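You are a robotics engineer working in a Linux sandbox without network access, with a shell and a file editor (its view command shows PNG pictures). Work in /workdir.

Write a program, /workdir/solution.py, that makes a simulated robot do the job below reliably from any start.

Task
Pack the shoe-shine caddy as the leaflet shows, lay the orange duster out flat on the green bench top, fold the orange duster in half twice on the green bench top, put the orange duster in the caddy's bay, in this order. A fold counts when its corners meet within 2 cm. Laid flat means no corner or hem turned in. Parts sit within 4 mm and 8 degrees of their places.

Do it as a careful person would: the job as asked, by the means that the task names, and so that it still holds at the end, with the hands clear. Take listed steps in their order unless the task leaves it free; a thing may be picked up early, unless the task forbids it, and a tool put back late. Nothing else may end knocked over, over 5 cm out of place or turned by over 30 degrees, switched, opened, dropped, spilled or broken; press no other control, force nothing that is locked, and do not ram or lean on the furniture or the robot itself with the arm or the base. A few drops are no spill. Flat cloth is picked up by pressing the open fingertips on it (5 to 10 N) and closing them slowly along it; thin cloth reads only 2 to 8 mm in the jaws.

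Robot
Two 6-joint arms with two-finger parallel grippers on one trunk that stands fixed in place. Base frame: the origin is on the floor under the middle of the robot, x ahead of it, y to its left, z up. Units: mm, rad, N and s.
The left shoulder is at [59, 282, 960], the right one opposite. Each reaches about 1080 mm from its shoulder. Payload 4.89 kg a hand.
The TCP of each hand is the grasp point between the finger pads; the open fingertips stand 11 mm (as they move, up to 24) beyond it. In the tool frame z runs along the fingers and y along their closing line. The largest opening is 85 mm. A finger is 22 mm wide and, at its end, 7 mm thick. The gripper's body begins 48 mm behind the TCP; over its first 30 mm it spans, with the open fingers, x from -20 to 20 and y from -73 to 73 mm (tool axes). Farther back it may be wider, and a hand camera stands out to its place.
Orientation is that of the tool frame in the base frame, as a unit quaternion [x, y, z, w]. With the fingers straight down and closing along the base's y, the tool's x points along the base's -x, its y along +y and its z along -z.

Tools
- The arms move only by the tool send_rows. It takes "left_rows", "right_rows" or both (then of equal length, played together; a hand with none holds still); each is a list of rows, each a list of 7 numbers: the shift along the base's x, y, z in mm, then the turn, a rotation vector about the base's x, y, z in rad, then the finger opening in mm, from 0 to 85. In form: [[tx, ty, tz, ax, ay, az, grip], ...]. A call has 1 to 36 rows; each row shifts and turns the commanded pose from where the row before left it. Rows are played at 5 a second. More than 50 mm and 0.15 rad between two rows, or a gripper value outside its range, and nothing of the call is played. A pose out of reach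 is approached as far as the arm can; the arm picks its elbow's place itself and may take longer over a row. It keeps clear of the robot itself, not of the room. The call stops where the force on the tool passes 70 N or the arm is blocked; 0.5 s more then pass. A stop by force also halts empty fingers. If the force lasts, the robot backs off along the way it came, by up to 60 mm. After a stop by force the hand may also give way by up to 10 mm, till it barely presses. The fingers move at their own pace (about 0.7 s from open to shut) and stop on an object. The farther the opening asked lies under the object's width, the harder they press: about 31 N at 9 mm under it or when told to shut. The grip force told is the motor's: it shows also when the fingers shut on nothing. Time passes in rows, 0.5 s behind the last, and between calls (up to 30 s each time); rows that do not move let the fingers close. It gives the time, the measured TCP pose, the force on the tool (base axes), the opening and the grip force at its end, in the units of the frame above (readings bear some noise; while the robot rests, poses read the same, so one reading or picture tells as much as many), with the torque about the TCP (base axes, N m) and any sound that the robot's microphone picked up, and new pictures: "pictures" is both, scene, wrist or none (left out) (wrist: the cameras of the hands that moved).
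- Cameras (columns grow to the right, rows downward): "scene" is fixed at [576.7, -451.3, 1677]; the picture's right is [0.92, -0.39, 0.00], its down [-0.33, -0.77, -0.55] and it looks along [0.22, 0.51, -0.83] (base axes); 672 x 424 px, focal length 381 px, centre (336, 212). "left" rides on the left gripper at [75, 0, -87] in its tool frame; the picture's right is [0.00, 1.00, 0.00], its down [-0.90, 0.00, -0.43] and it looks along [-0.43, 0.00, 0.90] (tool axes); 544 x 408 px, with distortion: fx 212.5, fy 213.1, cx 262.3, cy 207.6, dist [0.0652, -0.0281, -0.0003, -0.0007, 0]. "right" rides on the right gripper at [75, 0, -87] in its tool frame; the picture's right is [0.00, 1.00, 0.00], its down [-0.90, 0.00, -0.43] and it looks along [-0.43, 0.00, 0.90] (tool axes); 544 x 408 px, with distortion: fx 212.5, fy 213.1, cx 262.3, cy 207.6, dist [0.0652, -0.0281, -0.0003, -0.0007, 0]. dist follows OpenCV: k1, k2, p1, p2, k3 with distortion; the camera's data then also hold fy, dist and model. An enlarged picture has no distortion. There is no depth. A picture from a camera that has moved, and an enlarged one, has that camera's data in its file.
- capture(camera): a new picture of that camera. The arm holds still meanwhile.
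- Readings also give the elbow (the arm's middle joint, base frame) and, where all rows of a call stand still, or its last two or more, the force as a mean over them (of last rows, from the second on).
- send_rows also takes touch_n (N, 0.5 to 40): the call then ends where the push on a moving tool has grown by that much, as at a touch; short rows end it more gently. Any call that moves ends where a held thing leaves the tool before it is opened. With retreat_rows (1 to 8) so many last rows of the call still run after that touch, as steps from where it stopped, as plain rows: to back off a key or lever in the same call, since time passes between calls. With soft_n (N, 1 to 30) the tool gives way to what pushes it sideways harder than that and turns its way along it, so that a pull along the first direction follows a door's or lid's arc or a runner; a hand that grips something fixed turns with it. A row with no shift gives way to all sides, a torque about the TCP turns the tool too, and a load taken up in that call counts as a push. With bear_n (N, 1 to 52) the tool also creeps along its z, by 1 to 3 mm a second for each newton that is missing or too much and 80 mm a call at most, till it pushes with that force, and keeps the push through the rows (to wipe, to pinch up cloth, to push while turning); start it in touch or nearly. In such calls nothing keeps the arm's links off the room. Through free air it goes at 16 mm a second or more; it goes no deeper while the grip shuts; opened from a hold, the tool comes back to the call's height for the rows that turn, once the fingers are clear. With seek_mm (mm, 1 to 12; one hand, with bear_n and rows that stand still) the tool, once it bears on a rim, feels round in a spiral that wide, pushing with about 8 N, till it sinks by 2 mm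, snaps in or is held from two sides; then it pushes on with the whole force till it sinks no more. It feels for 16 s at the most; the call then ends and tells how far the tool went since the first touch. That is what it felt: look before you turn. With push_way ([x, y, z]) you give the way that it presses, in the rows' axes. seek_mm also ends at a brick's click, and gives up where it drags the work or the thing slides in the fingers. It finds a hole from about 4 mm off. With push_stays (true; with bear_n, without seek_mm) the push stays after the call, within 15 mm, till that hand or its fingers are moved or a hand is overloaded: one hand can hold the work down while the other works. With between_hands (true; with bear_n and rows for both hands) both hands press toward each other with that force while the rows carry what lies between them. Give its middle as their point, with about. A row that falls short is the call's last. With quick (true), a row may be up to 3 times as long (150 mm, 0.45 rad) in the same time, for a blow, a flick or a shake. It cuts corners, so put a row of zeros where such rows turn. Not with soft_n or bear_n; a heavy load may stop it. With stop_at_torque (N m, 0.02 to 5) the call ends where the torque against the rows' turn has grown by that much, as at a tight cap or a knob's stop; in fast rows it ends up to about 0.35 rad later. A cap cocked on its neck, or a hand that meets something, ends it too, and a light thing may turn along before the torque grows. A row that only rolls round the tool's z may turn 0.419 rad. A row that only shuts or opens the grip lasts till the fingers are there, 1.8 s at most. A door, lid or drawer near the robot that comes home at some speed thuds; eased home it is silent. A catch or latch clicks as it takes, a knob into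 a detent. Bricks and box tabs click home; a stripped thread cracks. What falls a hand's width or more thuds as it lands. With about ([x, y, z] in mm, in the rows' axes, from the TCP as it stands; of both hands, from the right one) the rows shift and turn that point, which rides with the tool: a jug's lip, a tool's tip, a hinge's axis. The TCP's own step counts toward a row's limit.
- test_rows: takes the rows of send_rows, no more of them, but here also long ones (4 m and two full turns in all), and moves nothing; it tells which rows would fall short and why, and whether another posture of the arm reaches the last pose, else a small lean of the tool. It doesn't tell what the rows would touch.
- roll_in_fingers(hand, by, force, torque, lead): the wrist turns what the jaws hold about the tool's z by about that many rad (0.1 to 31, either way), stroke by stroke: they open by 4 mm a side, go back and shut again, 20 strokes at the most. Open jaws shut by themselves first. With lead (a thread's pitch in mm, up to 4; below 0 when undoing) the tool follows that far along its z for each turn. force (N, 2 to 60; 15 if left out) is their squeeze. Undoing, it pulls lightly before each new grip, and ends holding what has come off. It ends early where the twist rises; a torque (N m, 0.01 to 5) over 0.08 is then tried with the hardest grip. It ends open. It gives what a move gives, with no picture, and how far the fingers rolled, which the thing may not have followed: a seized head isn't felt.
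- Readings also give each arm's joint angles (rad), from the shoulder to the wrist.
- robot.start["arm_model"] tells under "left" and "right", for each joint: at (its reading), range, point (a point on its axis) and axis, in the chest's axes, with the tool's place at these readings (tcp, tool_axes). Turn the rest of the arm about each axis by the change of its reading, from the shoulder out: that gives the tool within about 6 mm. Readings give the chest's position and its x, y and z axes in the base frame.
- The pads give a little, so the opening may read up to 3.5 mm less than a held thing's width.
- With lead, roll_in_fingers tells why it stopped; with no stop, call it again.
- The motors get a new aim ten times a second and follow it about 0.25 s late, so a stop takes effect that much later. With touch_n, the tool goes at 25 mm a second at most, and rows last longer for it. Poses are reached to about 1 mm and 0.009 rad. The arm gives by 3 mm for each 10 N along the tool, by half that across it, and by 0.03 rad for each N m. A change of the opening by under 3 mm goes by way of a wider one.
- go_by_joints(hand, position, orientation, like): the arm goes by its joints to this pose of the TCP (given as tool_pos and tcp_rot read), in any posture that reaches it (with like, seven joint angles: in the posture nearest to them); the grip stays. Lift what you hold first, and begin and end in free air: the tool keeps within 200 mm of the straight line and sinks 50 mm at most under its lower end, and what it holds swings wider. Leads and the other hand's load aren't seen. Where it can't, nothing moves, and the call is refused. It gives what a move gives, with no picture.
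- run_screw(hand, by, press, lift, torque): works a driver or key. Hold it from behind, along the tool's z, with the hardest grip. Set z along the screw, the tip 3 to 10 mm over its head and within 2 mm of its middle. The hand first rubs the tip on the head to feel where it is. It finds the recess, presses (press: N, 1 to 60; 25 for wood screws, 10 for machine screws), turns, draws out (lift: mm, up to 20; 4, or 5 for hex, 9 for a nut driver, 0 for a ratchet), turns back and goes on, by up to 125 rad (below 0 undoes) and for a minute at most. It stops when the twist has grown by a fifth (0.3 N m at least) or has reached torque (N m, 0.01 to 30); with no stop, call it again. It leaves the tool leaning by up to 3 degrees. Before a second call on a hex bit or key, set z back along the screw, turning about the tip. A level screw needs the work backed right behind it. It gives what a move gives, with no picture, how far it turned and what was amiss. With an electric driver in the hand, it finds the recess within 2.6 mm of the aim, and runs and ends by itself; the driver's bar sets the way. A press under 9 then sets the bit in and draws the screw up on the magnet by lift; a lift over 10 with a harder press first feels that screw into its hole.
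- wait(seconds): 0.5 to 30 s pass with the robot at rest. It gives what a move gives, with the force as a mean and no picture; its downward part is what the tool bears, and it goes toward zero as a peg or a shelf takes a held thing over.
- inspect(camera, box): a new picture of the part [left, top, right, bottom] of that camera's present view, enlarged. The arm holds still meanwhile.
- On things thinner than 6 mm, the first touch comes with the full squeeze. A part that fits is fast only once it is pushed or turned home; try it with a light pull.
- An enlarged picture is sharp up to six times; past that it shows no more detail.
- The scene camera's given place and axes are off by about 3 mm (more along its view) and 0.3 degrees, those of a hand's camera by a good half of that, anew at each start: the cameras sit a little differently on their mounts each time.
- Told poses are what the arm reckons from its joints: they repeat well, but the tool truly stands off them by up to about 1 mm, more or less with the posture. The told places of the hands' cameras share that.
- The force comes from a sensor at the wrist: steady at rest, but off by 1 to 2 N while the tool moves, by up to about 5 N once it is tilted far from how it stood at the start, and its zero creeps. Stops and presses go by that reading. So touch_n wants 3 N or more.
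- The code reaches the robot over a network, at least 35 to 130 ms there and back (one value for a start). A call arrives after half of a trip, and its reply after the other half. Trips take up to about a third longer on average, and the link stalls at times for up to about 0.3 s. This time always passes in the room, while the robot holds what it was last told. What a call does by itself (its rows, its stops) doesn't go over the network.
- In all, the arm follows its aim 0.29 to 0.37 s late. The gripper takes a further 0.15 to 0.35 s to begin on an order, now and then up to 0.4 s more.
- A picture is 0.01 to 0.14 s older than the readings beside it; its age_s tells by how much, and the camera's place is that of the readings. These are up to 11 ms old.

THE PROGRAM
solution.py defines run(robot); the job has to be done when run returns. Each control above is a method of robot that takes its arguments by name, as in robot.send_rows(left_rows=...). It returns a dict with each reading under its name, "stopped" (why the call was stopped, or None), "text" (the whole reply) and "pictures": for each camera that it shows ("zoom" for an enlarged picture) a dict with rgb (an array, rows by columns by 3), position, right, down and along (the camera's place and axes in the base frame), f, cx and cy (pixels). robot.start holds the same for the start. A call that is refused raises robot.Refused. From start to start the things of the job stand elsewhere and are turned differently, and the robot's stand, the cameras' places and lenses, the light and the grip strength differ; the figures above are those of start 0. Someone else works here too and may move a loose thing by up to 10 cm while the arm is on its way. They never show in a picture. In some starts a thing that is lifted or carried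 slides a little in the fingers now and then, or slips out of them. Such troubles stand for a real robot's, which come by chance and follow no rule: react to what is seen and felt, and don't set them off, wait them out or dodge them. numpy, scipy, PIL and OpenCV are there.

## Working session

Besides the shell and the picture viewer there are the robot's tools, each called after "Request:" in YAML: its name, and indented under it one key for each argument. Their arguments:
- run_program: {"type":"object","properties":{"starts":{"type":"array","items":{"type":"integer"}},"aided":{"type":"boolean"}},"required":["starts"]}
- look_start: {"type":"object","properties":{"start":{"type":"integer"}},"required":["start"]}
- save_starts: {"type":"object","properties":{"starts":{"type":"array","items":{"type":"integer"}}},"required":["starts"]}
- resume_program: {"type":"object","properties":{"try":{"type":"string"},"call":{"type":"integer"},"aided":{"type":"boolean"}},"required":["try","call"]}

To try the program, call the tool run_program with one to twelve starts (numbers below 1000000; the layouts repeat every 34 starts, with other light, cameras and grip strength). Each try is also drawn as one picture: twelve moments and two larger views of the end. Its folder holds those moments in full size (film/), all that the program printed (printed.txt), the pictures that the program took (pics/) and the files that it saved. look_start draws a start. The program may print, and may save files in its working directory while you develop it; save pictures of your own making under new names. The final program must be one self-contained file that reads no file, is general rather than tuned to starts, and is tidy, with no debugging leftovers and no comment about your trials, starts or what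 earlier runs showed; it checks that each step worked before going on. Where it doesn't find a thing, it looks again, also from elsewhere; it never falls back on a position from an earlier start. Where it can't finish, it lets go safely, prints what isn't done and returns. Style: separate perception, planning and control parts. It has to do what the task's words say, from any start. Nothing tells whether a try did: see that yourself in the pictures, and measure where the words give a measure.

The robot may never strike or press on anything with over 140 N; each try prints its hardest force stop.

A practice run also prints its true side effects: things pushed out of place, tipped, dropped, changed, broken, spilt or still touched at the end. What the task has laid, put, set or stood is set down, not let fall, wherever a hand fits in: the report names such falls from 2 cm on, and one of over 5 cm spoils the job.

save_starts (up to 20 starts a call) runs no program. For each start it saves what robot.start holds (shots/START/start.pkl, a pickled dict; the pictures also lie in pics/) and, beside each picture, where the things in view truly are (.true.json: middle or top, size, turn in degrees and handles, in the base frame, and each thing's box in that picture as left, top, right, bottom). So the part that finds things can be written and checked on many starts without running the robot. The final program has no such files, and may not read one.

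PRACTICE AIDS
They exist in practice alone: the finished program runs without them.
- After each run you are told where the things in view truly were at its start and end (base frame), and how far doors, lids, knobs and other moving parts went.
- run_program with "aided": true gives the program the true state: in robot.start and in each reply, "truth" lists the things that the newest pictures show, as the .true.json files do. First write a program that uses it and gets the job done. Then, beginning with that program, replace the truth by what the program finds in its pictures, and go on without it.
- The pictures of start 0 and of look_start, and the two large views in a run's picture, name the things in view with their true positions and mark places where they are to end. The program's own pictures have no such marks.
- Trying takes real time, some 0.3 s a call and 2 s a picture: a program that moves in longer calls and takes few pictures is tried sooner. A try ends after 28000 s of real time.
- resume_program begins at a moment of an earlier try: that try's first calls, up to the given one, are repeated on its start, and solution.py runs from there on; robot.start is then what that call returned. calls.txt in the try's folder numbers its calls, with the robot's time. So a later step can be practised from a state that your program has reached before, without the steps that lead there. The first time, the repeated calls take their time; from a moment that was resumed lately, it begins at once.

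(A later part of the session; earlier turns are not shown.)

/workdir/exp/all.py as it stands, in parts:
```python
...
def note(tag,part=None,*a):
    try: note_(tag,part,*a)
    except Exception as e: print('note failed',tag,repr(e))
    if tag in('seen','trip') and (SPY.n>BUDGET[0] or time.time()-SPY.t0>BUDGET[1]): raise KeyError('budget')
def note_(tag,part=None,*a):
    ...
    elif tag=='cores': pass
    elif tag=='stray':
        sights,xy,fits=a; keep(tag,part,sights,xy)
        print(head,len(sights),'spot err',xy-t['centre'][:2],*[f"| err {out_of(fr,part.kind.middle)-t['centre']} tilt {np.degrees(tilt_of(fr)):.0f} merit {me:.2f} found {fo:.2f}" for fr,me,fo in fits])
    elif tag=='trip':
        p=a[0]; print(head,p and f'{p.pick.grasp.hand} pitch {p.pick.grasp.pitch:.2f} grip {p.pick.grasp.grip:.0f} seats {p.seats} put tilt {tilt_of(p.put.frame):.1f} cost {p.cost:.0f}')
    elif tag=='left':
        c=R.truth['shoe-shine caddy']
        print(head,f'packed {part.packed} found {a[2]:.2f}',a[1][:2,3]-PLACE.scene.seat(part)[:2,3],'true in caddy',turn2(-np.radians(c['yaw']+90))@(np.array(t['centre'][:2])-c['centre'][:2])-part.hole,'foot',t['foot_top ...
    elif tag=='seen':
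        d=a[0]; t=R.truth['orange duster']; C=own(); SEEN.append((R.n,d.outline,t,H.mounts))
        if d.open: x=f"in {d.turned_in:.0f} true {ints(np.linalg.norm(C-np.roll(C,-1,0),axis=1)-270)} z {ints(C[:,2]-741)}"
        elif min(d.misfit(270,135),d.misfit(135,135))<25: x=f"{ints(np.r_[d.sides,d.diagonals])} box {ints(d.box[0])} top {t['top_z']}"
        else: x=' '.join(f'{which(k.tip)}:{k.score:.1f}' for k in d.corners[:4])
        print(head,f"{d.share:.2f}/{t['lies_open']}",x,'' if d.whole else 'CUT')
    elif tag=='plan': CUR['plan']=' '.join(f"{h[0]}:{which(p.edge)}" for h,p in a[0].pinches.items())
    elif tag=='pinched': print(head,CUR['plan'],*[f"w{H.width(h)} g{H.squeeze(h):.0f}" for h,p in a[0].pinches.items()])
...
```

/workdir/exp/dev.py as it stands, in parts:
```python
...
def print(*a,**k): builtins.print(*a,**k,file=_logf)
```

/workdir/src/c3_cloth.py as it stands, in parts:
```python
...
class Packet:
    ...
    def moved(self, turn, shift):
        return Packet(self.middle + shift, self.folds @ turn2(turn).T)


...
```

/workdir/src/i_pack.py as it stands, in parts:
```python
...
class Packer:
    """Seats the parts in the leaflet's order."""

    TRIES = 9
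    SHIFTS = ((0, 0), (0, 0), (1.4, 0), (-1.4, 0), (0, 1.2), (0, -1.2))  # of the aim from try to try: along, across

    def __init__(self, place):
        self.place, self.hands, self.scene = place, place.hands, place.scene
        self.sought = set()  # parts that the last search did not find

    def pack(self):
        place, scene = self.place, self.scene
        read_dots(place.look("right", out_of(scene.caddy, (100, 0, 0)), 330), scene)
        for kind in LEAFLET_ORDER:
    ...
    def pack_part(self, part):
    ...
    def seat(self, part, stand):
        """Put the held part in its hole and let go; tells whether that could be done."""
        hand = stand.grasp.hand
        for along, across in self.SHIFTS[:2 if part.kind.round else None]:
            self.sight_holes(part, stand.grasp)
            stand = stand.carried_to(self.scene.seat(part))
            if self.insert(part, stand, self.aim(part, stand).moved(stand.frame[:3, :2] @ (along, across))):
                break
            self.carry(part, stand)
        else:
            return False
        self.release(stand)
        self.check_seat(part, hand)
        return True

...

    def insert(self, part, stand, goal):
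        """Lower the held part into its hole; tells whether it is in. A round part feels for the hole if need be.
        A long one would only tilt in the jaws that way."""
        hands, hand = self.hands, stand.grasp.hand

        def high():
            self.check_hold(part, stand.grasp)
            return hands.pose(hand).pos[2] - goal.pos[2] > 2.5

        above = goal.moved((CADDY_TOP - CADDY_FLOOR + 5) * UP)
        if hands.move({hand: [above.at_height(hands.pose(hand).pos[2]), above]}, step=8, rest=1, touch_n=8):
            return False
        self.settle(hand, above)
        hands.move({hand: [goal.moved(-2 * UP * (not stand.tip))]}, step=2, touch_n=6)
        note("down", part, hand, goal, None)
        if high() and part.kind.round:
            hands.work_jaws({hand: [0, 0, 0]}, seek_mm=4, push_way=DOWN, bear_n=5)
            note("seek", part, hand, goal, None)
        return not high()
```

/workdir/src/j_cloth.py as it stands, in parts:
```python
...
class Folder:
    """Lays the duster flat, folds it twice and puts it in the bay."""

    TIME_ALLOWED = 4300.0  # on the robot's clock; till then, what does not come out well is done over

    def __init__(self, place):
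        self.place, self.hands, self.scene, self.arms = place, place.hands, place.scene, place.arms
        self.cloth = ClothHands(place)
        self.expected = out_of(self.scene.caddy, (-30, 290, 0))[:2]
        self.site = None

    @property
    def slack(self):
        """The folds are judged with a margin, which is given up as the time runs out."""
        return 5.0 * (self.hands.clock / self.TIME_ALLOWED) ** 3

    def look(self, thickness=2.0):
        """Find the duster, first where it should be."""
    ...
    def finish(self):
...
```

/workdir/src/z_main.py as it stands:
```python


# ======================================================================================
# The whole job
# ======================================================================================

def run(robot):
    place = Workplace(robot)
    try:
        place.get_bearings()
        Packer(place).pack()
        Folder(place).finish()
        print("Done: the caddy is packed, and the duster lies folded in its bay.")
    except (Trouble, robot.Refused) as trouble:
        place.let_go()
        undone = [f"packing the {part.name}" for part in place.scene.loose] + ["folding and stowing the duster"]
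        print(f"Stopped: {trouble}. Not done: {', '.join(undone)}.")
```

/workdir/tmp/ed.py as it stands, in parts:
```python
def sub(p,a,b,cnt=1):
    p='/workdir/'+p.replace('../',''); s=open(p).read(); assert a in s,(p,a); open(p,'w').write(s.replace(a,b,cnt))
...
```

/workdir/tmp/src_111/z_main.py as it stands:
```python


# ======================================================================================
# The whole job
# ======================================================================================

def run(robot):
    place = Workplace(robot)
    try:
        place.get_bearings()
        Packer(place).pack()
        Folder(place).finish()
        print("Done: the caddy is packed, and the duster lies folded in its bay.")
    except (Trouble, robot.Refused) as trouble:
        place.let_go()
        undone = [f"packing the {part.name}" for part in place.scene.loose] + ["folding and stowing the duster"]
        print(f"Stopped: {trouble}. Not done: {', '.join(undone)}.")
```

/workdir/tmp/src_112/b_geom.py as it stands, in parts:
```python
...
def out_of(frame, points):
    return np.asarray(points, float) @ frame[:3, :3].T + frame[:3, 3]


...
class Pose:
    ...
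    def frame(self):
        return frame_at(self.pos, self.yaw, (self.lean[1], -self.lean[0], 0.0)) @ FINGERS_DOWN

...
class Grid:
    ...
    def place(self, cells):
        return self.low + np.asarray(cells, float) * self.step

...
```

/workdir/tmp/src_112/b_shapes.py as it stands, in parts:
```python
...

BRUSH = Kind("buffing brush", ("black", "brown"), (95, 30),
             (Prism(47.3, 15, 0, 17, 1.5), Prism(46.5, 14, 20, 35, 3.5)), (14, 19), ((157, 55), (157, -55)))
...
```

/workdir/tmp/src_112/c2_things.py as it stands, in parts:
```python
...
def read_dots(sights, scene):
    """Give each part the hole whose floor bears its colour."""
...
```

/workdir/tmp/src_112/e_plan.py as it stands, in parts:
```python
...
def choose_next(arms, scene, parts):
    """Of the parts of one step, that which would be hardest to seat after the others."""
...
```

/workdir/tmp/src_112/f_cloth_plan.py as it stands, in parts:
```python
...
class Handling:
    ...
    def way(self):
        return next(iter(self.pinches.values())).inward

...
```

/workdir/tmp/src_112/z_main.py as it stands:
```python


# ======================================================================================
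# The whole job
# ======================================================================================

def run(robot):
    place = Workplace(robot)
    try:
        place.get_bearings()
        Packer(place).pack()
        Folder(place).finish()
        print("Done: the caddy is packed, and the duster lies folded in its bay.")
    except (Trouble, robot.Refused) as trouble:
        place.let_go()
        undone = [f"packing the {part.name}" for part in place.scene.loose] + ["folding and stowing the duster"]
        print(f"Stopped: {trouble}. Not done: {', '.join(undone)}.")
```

```bash
cd /workdir; for f in runs/0[789]*/dev.txt runs/1*/dev.txt; do grep -A6 "seek .*brush" $f | grep "seek\|slide\|left .*brush\|down .*brush" | sed 's/buffing brush//; s/true in caddy//' | cut -c1-95 | sed "s|^|${f:5:12} |"; done | tail -60; ls runs | cut -c1-3 | uniq | tail -45 | tr '\n' ' '
```

```text
089_start5/d [54 107.9] seek black  [-0.6  1.8 -1.7] [1.7, -1.6, 1.6] [0.02, 0.2, 0.14] 
089_start5/d [57 111.0] left black  packed True found 0.79 [-0.7 -1. ]  [-1.  0.] foot 752.0 tilt 0 caddy [7
089_start7/d [73 136.5] seek brown  [ 0.   0.8 -0.6] [-1.1, -0.1, 0.8] [0.02, -0.1, 0.05] 
089_start7/d [76 139.3] left brown  packed True found 0.85 [ 1.7 -1.5]  [1. 1.] foot 752.0 tilt 0 caddy [695
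090_start69/ [157 327 r334] seek black  [ 1.3 -3.7  2.1] [0.5, 1.0, 0.5] [-0.13, 0.04, 0.04] 
090_start69/ [160 330 r336] left black  packed True found 0.69 [ 0.4 -0.7]  [ 1. -1.] foot 752.0 tilt 0
090_start75/ [68 129 r145] seek black  [-1.1  1.2 -2.1] [0.4, -0.8, 1.6] [0.05, 0.03, -0.05] 
090_start75/ [71 133 r147] left black  packed True found 0.74 [-0.9  0.5]  [-1.  1.] foot 752.0 tilt 0
090_start76/ [45 110 r143] seek brown  [-0.5 -3.  -3.2] [-0.8, 1.3, 1.9] [-0.11, -0.02, -0.01] 
090_start76/ [48 113 r146] left brown  packed True found 0.86 [ 0.4 -1.4]  [ 0. -1.] foot 752.0 tilt 0
090_start76/ [66 154 r174] seek black  [-0.1  0.5  0. ] [-0.6, 1.8, 1.7] [-0.19, -0.04, 0.0] 
090_start76/ [69 157 r177] left black  packed True found 0.59 [-0.6  2.2]  [-1.  0.] foot 752.0 tilt 0
090_start81/ [69 149 r158] seek black  [-0.   0.8  2.2] [-1.1, -0.2, 3.6] [0.34, -0.11, 0.12] 
090_start81/ [72 152 r161] left black  packed True found 0.74 [-0.2 -0.7]  [ 0. -1.] foot 752.0 tilt 0
090_start81/ [109 243 r240] seek brown  [ 3.3  1.7 -4.3] [-6.7, -1.2, 7.5] [-0.14, 0.37, -0.36] 
090_start81/ [112 246 r243] left brown  packed True found 0.69 [ 0.8 -0.3]  [1. 1.] foot 752.0 tilt 0
090_start87/ [44 86 r89] seek black  [0.2 2.7 0.4] [-0.8, -0.3, 1.2] [0.0, -0.12, -0.01] 
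090_start87/ [47 89 r92] left black  packed True found 0.63 [-0.  2.]  [0. 0.] foot 752.0 tilt 0
112_start348 [63 144 r153] seek black  [-1.7  1.6  1.2] [-0.3, 0.3, 5.4] [0.42, 0.02, 0.08] 
112_start348 [66 147 r157] left black  packed True found 0.54 [-1.7 -0.5]  [ 0. -2.] foot 752.0 tilt 7
112_start355 [44 99 r117] seek black  [-1.2 -0.7 -4.4] [-1.2, -1.0, 1.2] [0.06, -0.11, -0.06] 
112_start355 [47 102 r120] left black  packed True found 0.75 [-1.  -0.2]  [0. 0.] foot 752.0 tilt 0
112_start359 [45 97 r106] seek black  [-1.7  1.7  8.4] [-0.8, 0.7, 5.3] [-0.2, 0.13, -0.04] 
112_start359 [46 99 r109] slide black  [-1.   3.4  8.1] [-0.4, -1.7, 4.8] [-0.12, 0.08, 0.0] 
112_start359 [47 101 r112] slide black  [-1.6  0.4  8.2] [0.5, 1.5, 4.4] [-0.12, 0.14, -0.02] 
112_start359 [52 106 r120] down black  [0.4 0.3 2. ] [1.0, 0.0, 2.1] [0.01, 0.1, 0.05] stopped in row 9 (rig
112_start359 [55 110 r123] left black  packed True found 0.68 [-0.1  1.5]  [0. 0.] foot 752.0 tilt 0
065 066 067 068 069 070 071 072 073 074 075 076 077 078 079 080 081 082 083 084 085 086 087 088 089 090 094 095 096 097 098 099 100 101 102 103 104 105 106 107 108 109 110 111 112 
```

```bash
cd /workdir/tmp; python3 - <<'E'
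from ed import *
sub('src/i_pack.py',"    SHIFTS = ((0, 0), (0, 0), (1.4, 0), (-1.4, 0), (0, 1.2), (0, -1.2))  # of the aim from try to try: along, across\n",
'''    # From aim to aim: its shift along the hole, and whether the hand feels for the hole.
    # Feeling comes last for a long part, as that may tilt it in the jaws.
    ROUND_AIMS = ((0, True), (0, True))
    LONG_AIMS = ((0, False), (0, False), (1.6, False), (-1.6, False), (0, True))
''')
sub('src/i_pack.py',"for along, across in self.SHIFTS[:2 if part.kind.round else None]:","for shift, feel in self.ROUND_AIMS if part.kind.round else self.LONG_AIMS:")
sub('src/i_pack.py',".moved(stand.frame[:3, :2] @ (along, across))):",".moved(shift * stand.frame[:3, 0]), feel):")
sub('src/i_pack.py','''    def insert(self, part, stand, goal):
        """Lower the held part into its hole; tells whether it is in. A round part feels for the hole if need be.
        A long one would only tilt in the jaws that way."""''','''    def insert(self, part, stand, goal, feel):
        """Lower the held part into its hole; tells whether it is in."""''')
sub('src/i_pack.py',"if high() and part.kind.round:","if high() and feel:")
E
cd ..; cat > fin.sh <<'E'
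#!/bin/bash
# the tidy build
cd /workdir; cat src/[a-y]*.py src/z_main.py | grep -v '^ *note(' > tmp/final.py; python3 tmp/lint.py tmp/final.py -u && python3 -m py_compile tmp/final.py && echo built
E
chmod +x fin.sh; ./fin.sh; grep -n "note\b\|open(\|pickle\|truth\|^import\|^from" tmp/final.py; wc tmp/final.py; python3 -m pyflakes tmp/final.py 2>&1 | head; cat tmp/lint.py; sed -n 1,20p tmp/final.py
```

```text
unused []
unused methods []
built
6:import itertools
7:from dataclasses import dataclass, field, replace
8:from functools import cached_property, lru_cache, partial
10:import cv2
11:import numpy as np
12:from scipy import ndimage, optimize
13:from scipy.spatial.transform import Rotation
1244:    def open(self):
  3265  18868 159217 tmp/final.py
python3.13: No module named pyflakes
import symtable,sys,builtins,ast
src=open(sys.argv[1]).read(); top=symtable.symtable(src,'f','exec')
known={s.get_name() for s in top.get_symbols() if s.is_assigned() or s.is_imported() or s.is_namespace()}|set(dir(builtins))
used=set();bad=0
def walk(t):
    global bad
    for s in t.get_symbols():
        if s.is_referenced() and (s.is_global() or t is top):
            used.add(s.get_name())
            if s.get_name() not in known: print('UNDEFINED',s.get_name(),'in',t.get_name()); bad=1
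    for c in t.get_children(): walk(c)
walk(top)
tree=ast.parse(src)
names=[n.name for n in tree.body if isinstance(n,(ast.FunctionDef,ast.ClassDef))]
dup={n for n in names if names.count(n)>1}
if dup: print('DUPLICATE',dup)
if '-u' in sys.argv:
    print('unused',sorted(known-used-set(dir(builtins))-{'run'}))
    attrs={n.attr for n in ast.walk(tree) if isinstance(n,ast.Attribute)}
    print('unused methods',[f.name for c in tree.body if isinstance(c,ast.ClassDef) for f in c.body if isinstance(f,ast.FunctionDef) and f.name not in attrs and not f.name.startswith('__')])
sys.exit(bad)
"""Pack the shoe-shine caddy, spread the duster, fold it twice and put it in the bay.

Layout of this file: known shapes, geometry, perception, planning, control, the job.
Lengths are in mm, angles in rad, all in the robot's base frame unless said otherwise.
"""
import itertools
from dataclasses import dataclass, field, replace
from functools import cached_property, lru_cache, partial

import cv2
import numpy as np
from scipy import ndimage, optimize
from scipy.spatial.transform import Rotation

HANDS = ("left", "right")
UP = np.array([0.0, 0.0, 1.0])
DOWN = [0, 0, -1]
BENCH_Z = 740.0
```

```bash
cd /workdir; cat src/c3_cloth.py
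```

```text
# ======================================================================================
# Perception: the duster
# ======================================================================================

ALONG_HEM = 13.0  # from a corner to the middle of the fingers that work on it
FLAT = 10.0  # how far a hem or corner of the flat duster may seem to fall short


def orangeness(rgb):
    """Above zero on the duster, below it on the green bench; half-way at the border."""
    rgb = rgb.astype(np.float32)
    return (rgb[..., 0] - 1.1 * rgb[..., 1]) / (rgb[..., 0] + rgb[..., 1] + 20.0)


@dataclass
class Corner:
    """A sharp tip of the duster's outline. Its two sides run from it in the outline's sense."""
    tip: np.ndarray
    before: np.ndarray
    after: np.ndarray
    score: float

    @property
    def inward(self):
        return unit(self.before + self.after)


def trace_outline(mask, grid):
    """The largest outline of a mask, anticlockwise in the base frame, a point each mm."""
    contours, _ = cv2.findContours(mask.astype(np.uint8), cv2.RETR_EXTERNAL, cv2.CHAIN_APPROX_NONE)
    if not contours:
        return None
    line = grid.place(max(contours, key=cv2.contourArea)[:, 0, ::-1])
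    if len(line) < 50:
        return None
    line = ndimage.gaussian_filter1d(line, 1.0, axis=0, mode="wrap")
    if cv2.contourArea(line.astype(np.float32), True) < 0:
        line = line[::-1]
    line = np.vstack([line, line[:1]])
    run = np.r_[0, np.cumsum(np.linalg.norm(np.diff(line, axis=0), axis=1))]
    marks = np.arange(0, run[-1], 1.0)
    return np.c_[np.interp(marks, run, line[:, 0]), np.interp(marks, run, line[:, 1])]


def fit_line(points):
    """A point of the line, its way from the first point to the last, and the misfit."""
    middle = points.mean(0)
    _, spread, axes = np.linalg.svd(points - middle, full_matrices=False)
    way = axes[0] * np.sign((points[-1] - points[0]) @ axes[0])
    return middle, way, spread[1] / np.sqrt(len(points))


def cross2(a, b):
    return a[..., 0] * b[..., 1] - a[..., 1] * b[..., 0]


def find_corners(outline):
    """The outline's tips, best first: sharp, square ones with straight sides score near 1."""
    count = len(outline)
    back, forth = np.roll(outline, 9, 0) - outline, np.roll(outline, -9, 0) - outline
    bend = np.pi - np.arctan2(cross2(forth, back), np.sum(forth * back, 1)) % (2 * np.pi)
    peaks = (bend == ndimage.maximum_filter1d(bend, 19, mode="wrap")) & (bend > 0.6)
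    corners = []
    for i in np.flatnonzero(peaks):
        sides = [outline[(i + sense * np.arange(4, 46)) % count] for sense in (-1, 1)]
        (a, way_a, _), (b, way_b, _) = [fit_line(side[:16]) for side in sides]
        if cross2(way_b, way_a) < 0.25:
            continue
        tip = a + way_a * cross2(b - a, way_b) / cross2(way_a, way_b)
        (_, before, misfit_a), (_, after, misfit_b) = [fit_line(side) for side in sides]
        opening = np.arctan2(cross2(after, before), after @ before)
        blunt = max(np.linalg.norm(outline - tip, axis=1).min() - 1.0, 0.0)
        skew = (opening - np.pi / 2) / (0.3 if opening > np.pi / 2 else 0.5)
        flaws = skew ** 2 + (blunt / 1.5) ** 2 + (misfit_a ** 2 + misfit_b ** 2) / 1.2 ** 2
        corners.append(Corner(tip if blunt < 3 else outline[i], before, after, float(1 / (1 + flaws))))
    return sorted(corners, key=lambda corner: -corner.score)


@dataclass
class Flaw:
    """A hem or corner that falls short of the full square."""
    way: np.ndarray  # out of the square
    depth: float
    spots: list  # points of the square's rim, each with the depth there


@dataclass(frozen=True, eq=False)
class Packet:
    """The duster folded twice."""
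    middle: np.ndarray
    folds: np.ndarray  # the ways from its middle to its first fold and to its second

    @property
    def corners(self):
        """The loose corner, where the duster's own four meet, and the three others."""
        return self.middle + DUSTER_SIDE / 4 * np.array([(-1, -1), (-1, 1), (1, 1), (1, -1)]) @ self.folds

    @property
    def inward(self):
        return unit(self.folds.sum(0))

    def moved(self, turn, shift):
        return Packet(self.middle + shift, self.folds @ turn2(turn).T)


@dataclass
class Duster:
    """The duster as it shows from above."""
    outline: np.ndarray
    whole: bool = True  # whether the sight took in all of it
    shadows: callable = None  # gives how dark the thin shadows on it are, at some points
    lines: callable = None  # the same for the faint lines that its edges draw where they lie on it

    @staticmethod
    def oblong(middle, way, length, width):
        """How it would show, neatly folded."""
        rim = Prism(length / 2, width / 2, 0, 0).rim(0)[:, :2]
        outline = np.linspace(rim, np.roll(rim, -1, 0), 100, endpoint=False).swapaxes(0, 1).reshape(-1, 2)
        return Duster(middle + outline @ turn2(angle_of(way)).T)

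    @cached_property
    def share(self):
        """The part of its full area that it covers."""
        return cv2.contourArea(self.outline.astype(np.float32)) / DUSTER_SIDE ** 2

    @cached_property
    def middle(self):
        return (self.outline.min(0) + self.outline.max(0)) / 2

    @cached_property
    def corners(self):
        """The tips that may be its own corners, the likeliest first. Spread out, it has all four, however blunt."""
        found = find_corners(self.outline)
        rounded = [Corner(tip, unit(before - tip), unit(after - tip), 0.05)
                   for before, tip, after in zip(np.roll(self.tips, 1, 0), self.tips, np.roll(self.tips, -1, 0))
                   if self.open and all(np.linalg.norm(tip - corner.tip) > 30 for corner in found)]
        return found + rounded

    @cached_property
    def box(self):
        """The sides and the turn of the smallest box round it."""
        _, sides, degrees = cv2.minAreaRect(self.outline.astype(np.float32))
        return sides, np.radians(degrees)

    @property
    def yaws(self):
        """The ways out of the four sides of that box."""
        return self.box[1] + np.arange(4) * np.pi / 2

    @cached_property
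    def tips(self):
        """The outermost points toward the corners of that box, anticlockwise."""
        return self.outline[(self.outline @ heading(self.yaws + np.pi / 4)).argmax(0)]

    def tip_toward(self, way):
        return self.tips[(self.tips @ way).argmax()]

    @property
    def sides(self):
        return np.linalg.norm(np.roll(self.tips, -1, 0) - self.tips, axis=1)

    @property
    def side_middles(self):
        return (np.roll(self.tips, -1, 0) + self.tips) / 2

    @property
    def diagonals(self):
        return np.linalg.norm(self.tips[:2] - self.tips[2:], axis=1)

    def as_packet(self, folds):
        """How it lies, folded twice with its folds facing about these ways.
        It is measured out from the corner where they meet, as the other ones may droop."""
        corner = (self.outline @ folds.sum(0)).argmax()
        sides = (self.outline[(corner + sense * np.arange(15, 100)) % len(self.outline)] for sense in (-1, 1))
        inward = sum(fit_line(side)[1] for side in sides)
        folds = folds @ turn2(angle_of(-inward) - angle_of(folds.sum(0))).T
        return Packet(((self.outline @ folds.T).max(0) - 2 - DUSTER_SIDE / 4) @ folds, folds)

    def inset(self, point):
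        """How far a point lies inside its outline."""
        return cv2.pointPolygonTest(self.outline.astype(np.float32), tuple(map(float, point)), True)

    def misfit(self, length, width):
        """By how much its sides and diagonals differ from those of an oblong, at the most."""
        return max(np.abs(np.sort(self.sides) - (width, width, length, length)).max(),
                   np.abs(self.diagonals - np.hypot(length, width)).max())

    def stagger(self, way):
        """How far the top layer's corner lies inside the others, at the tip toward a way."""
        side = (self.tips @ way).argmax()
        outward = heading(self.yaws[[side, (side + 1) % 4]]).T
        near = self.outline[np.linalg.norm(self.outline - self.tips[side], axis=1) < 45]
        apex = (near @ outward.T).max(0) @ outward
        along, depth, slope = np.meshgrid(np.arange(12, 56, 2), np.arange(46), np.arange(-0.24, 0.25, 0.04), indexing="ij")
        lanes = np.stack([along, depth + slope * (along - 6)], -1)
        insets = []
        for axes in (outward, outward[::-1]):
            dark = np.median(self.lines(apex - lanes @ axes), axis=0).max(1)
            insets += list(np.flatnonzero((dark == ndimage.maximum_filter1d(dark, 7)) & (dark > 0.02)))
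        blunt = -self.inset(apex)
        return max(max(insets, default=0) + blunt / 2, 1.8 * blunt)

    def is_halved(self, way, slack):
        """Whether it lies folded once, its corners meeting on the side that faces a way."""
        half = DUSTER_SIDE / 2
        return (self.misfit(DUSTER_SIDE, half) < 16 + slack and np.all(np.sort(self.box[0]) < np.add((half + 9, DUSTER_SIDE + 15), slack))
                and max(self.stagger(way + side * left_of(way)) for side in (-1, 1)) < 18.5 + slack)

    def is_quartered(self, loose, slack):
        """Whether it lies folded twice, its corners meeting at the tip toward `loose`."""
        half = DUSTER_SIDE / 2
        return self.misfit(half, half) < 25 and max(self.box[0]) < half + 10 + slack and self.stagger(loose) < 12.8 + 2 * slack

    def lies_in_bay(self, caddy):
        return BAY.side_distance(into(caddy, np.c_[self.outline, np.zeros(len(self.outline))])).max() < 4

    @property
    def compact(self):
        """Whether it lies in a small stack, in which a pinch at the edge would take all its layers."""
        return self.share < 0.29 and max(self.box[0]) < 160

    @property
    def open(self):
        """Whether it lies spread out, but for its hems and corners."""
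        return self.share > 0.78 and self.sides.min() > 0.7 * DUSTER_SIDE and self.sides.max() < DUSTER_SIDE + 25

    def reach(self, yaw, across):
        """Where the outline begins and ends along a way, on a line so far to its left."""
        local = self.outline @ turn2(yaw)
        off = np.abs(local[:, 1] - across)
        along = local[off < off.min() + 1.0, 0]
        return along.min(), along.max()

    @cached_property
    def flaws(self):
        """How far each hem and each corner may be turned in. What a width lacks is laid to both its ends."""
        flaws = []
        for yaw in self.yaws:
            across = self.outline @ left_of(heading(yaw))
            stations = np.linspace(across.min() + 18, across.max() - 18, 4)
            spans = np.array([self.reach(yaw, y) for y in stations])
            depths = DUSTER_SIDE - np.ptp(spans, axis=1)
            rim = np.c_[spans[:, 0] + DUSTER_SIDE, stations] @ turn2(yaw).T
            flaws.append(Flaw(heading(yaw), depths[1:3].max(), [spot for spot in zip(rim, depths) if spot[1] > 4]))
        for yaw in self.yaws + np.pi / 4:
            chord = (self.outline @ heading(yaw)).max() - 20
            low, high = self.reach(yaw - np.pi / 2, chord)
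            depth = (high - low) / 2 - 20
            flaws.append(Flaw(heading(yaw), depth, [(turn2(yaw) @ (chord + 20 + depth, -(low + high) / 2), depth)]))
        return flaws

    def flap_shows(self, flaw):
        """Whether something lies turned in on top there: its edge then casts a shadow."""
        aside = np.arange(-10, 11, 5)[:, None] * left_of(flaw.way)
        bands = (rim - (depth + np.arange(3, depth + 14))[:, None, None] * flaw.way + aside for rim, depth in flaw.spots)
        return any(np.median(self.shadows(band).max(0)) > 0.1 for band in bands)

    @property
    def turned_in(self):
        if not self.open:
            return np.inf
        return max(0.7 * self.misfit(DUSTER_SIDE, DUSTER_SIDE), *(flaw.depth for flaw in self.flaws))

    def lanes(self, way):
        """The ends and the middle of the side that faces a way, and the way square out of that side."""
        side = np.argmax((np.roll(self.tips, -1, 0) - self.tips) @ left_of(way) / self.sides)
        a, b = self.tips[side], self.tips[(side + 1) % 4]
        along = unit(b - a)
        return [a + ALONG_HEM * along, (a + b) / 2, b - ALONG_HEM * along], -left_of(along)

    def curl(self, rim, outward):
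        """How far in from a point of the rim the shadow of a turned-back hem or fold lies; 0 if there is none."""
        depths = np.arange(6, 92)
        lane = rim - depths[:, None, None] * outward + np.arange(-6, 7, 3)[:, None] * left_of(outward)
        shadow = np.median(ndimage.maximum_filter1d(self.shadows(lane), 5, axis=0), axis=1)
        return depths[shadow > 0.14].max(initial=2) - 2


def thin_shadows(rgb, mask):
    """How much darker than its surroundings each pixel well inside a mask is."""
    light = cv2.GaussianBlur(np.log(rgb[..., :2].sum(2, dtype=np.float32) + 10), (0, 0), 1.0)
    core = ndimage.binary_erosion(mask, iterations=4)
    return (ndimage.grey_closing(light * core, 11) - light) * core


def faint_lines(rgb, mask):
    """How much darker than its close neighbours each pixel inside a mask is."""
    light = np.log(rgb[..., :2].sum(2, dtype=np.float32) + 10)
    core = np.float32(ndimage.binary_erosion(mask, iterations=3))
    fine, coarse = (cv2.GaussianBlur(light * core, (0, 0), blur) / (cv2.GaussianBlur(core, (0, 0), blur) + 1e-6) for blur in (0.8, 2.5))
    return (coarse - fine) * core


def find_duster(sight, scene, z):
    """The duster's outline on the level plane at height z, or None."""
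    pixels = np.moveaxis(np.indices(sight.hidden.shape)[::-1], 0, -1)
    hidden, wooden = sight.hidden.copy(), np.uint8(~scene.on_bench(sight.on_plane(pixels, BENCH_Z)[..., :2], 8))
    for frame, piece in scene.things():
        sight.cover(wooden if piece in (BAY, *BAY_WALLS) else hidden, out_of(frame, piece.corners))
    light, red, blue = np.moveaxis(sight.tones, -1, 0)
    warmth = red - blue + 0.5 * light  # the same in light and in shade
    orange = np.float32((warmth > 0.85) & (blue < -0.42) & (light > -0.55) & (hidden == 0))
    if not orange.any():
        return None
    warmth = warmth / np.median(warmth[orange > 0])
    dye = np.float32(warmth > np.where(wooden, 0.8, 0.55))
    border = np.where(wooden, warmth - 0.8, orangeness(sight.rgb) - 0.03)

    def dyed_patch(grid, iterations):
        points = grid.points(z)
        dyed = (sight.sample(dye, points) > 0.5) & sight.shows(points, hidden) & scene.on_bench(points[..., :2], -70)
        return large_patches(ndimage.binary_opening(dyed, iterations=iterations)), points

    coarse = Grid(scene.bench - 70, scene.bench + BENCH_SIZE, 4.0)
    patch, points = dyed_patch(coarse, 1)
    if sight.sample(orange, points)[patch].sum() * coarse.step ** 2 < 2000:
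        return None
    grid = Grid(points[patch].min(0)[:2] - 120, points[patch].max(0)[:2] + 120, 1.0)
    patch, points = dyed_patch(grid, 2)
    mask = ndimage.binary_dilation(patch, iterations=4) & (sight.sample(border, points) > 0)
    mask = ndimage.binary_opening(ndimage.binary_fill_holes(ndimage.binary_closing(mask, iterations=2)))
    outline = trace_outline(mask, grid)
    cut = ndimage.binary_dilation(mask, iterations=3) & ~sight.shows(points)
    marks = (partial(grid.read, find(sight.sample(sight.rgb, points), mask)) for find in (thin_shadows, faint_lines))
    return None if outline is None else Duster(outline, not cut.any(), *marks)
```

```bash
cd /workdir/tmp; python3 - <<'E'
from ed import *
sub('src/j_cloth.py',"""    TIME_ALLOWED = 4300.0  # on the robot's clock; till then, what does not come out well is done over
""","""    # On the robot's clock: till when what does not come out well is done over, and when the margin is used up.
    TIME_ALLOWED = 3800.0
    STRICT_TILL = 3600.0
""")
sub('src/j_cloth.py',"""which is given up as the time runs out.\"\"\"
        return 5.0 * (self.hands.clock / self.TIME_ALLOWED) ** 3""","""which is given up as time goes on.\"\"\"
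        return 3.0 * min(self.hands.clock / self.STRICT_TILL, 1.0) ** 2""")
E
cd ..; cat > exp/br.py <<'E'
BUDGET=[1500,1650]
def job(place):
    P=Packer(place); sc=place.scene
    read_dots(place.look("right", out_of(sc.caddy, (100, 0, 0)), 330), sc)
    while parts := [p for p in sc.loose if p.kind is BRUSH]: P.pack_part(choose_next(place.arms, sc, parts))
    print('PACKED')
    Folder(place).finish(); print('DONE')
E
./mk.sh exp/all.py exp/br.py
```

```text
DUPLICATE {'job'}
built
```

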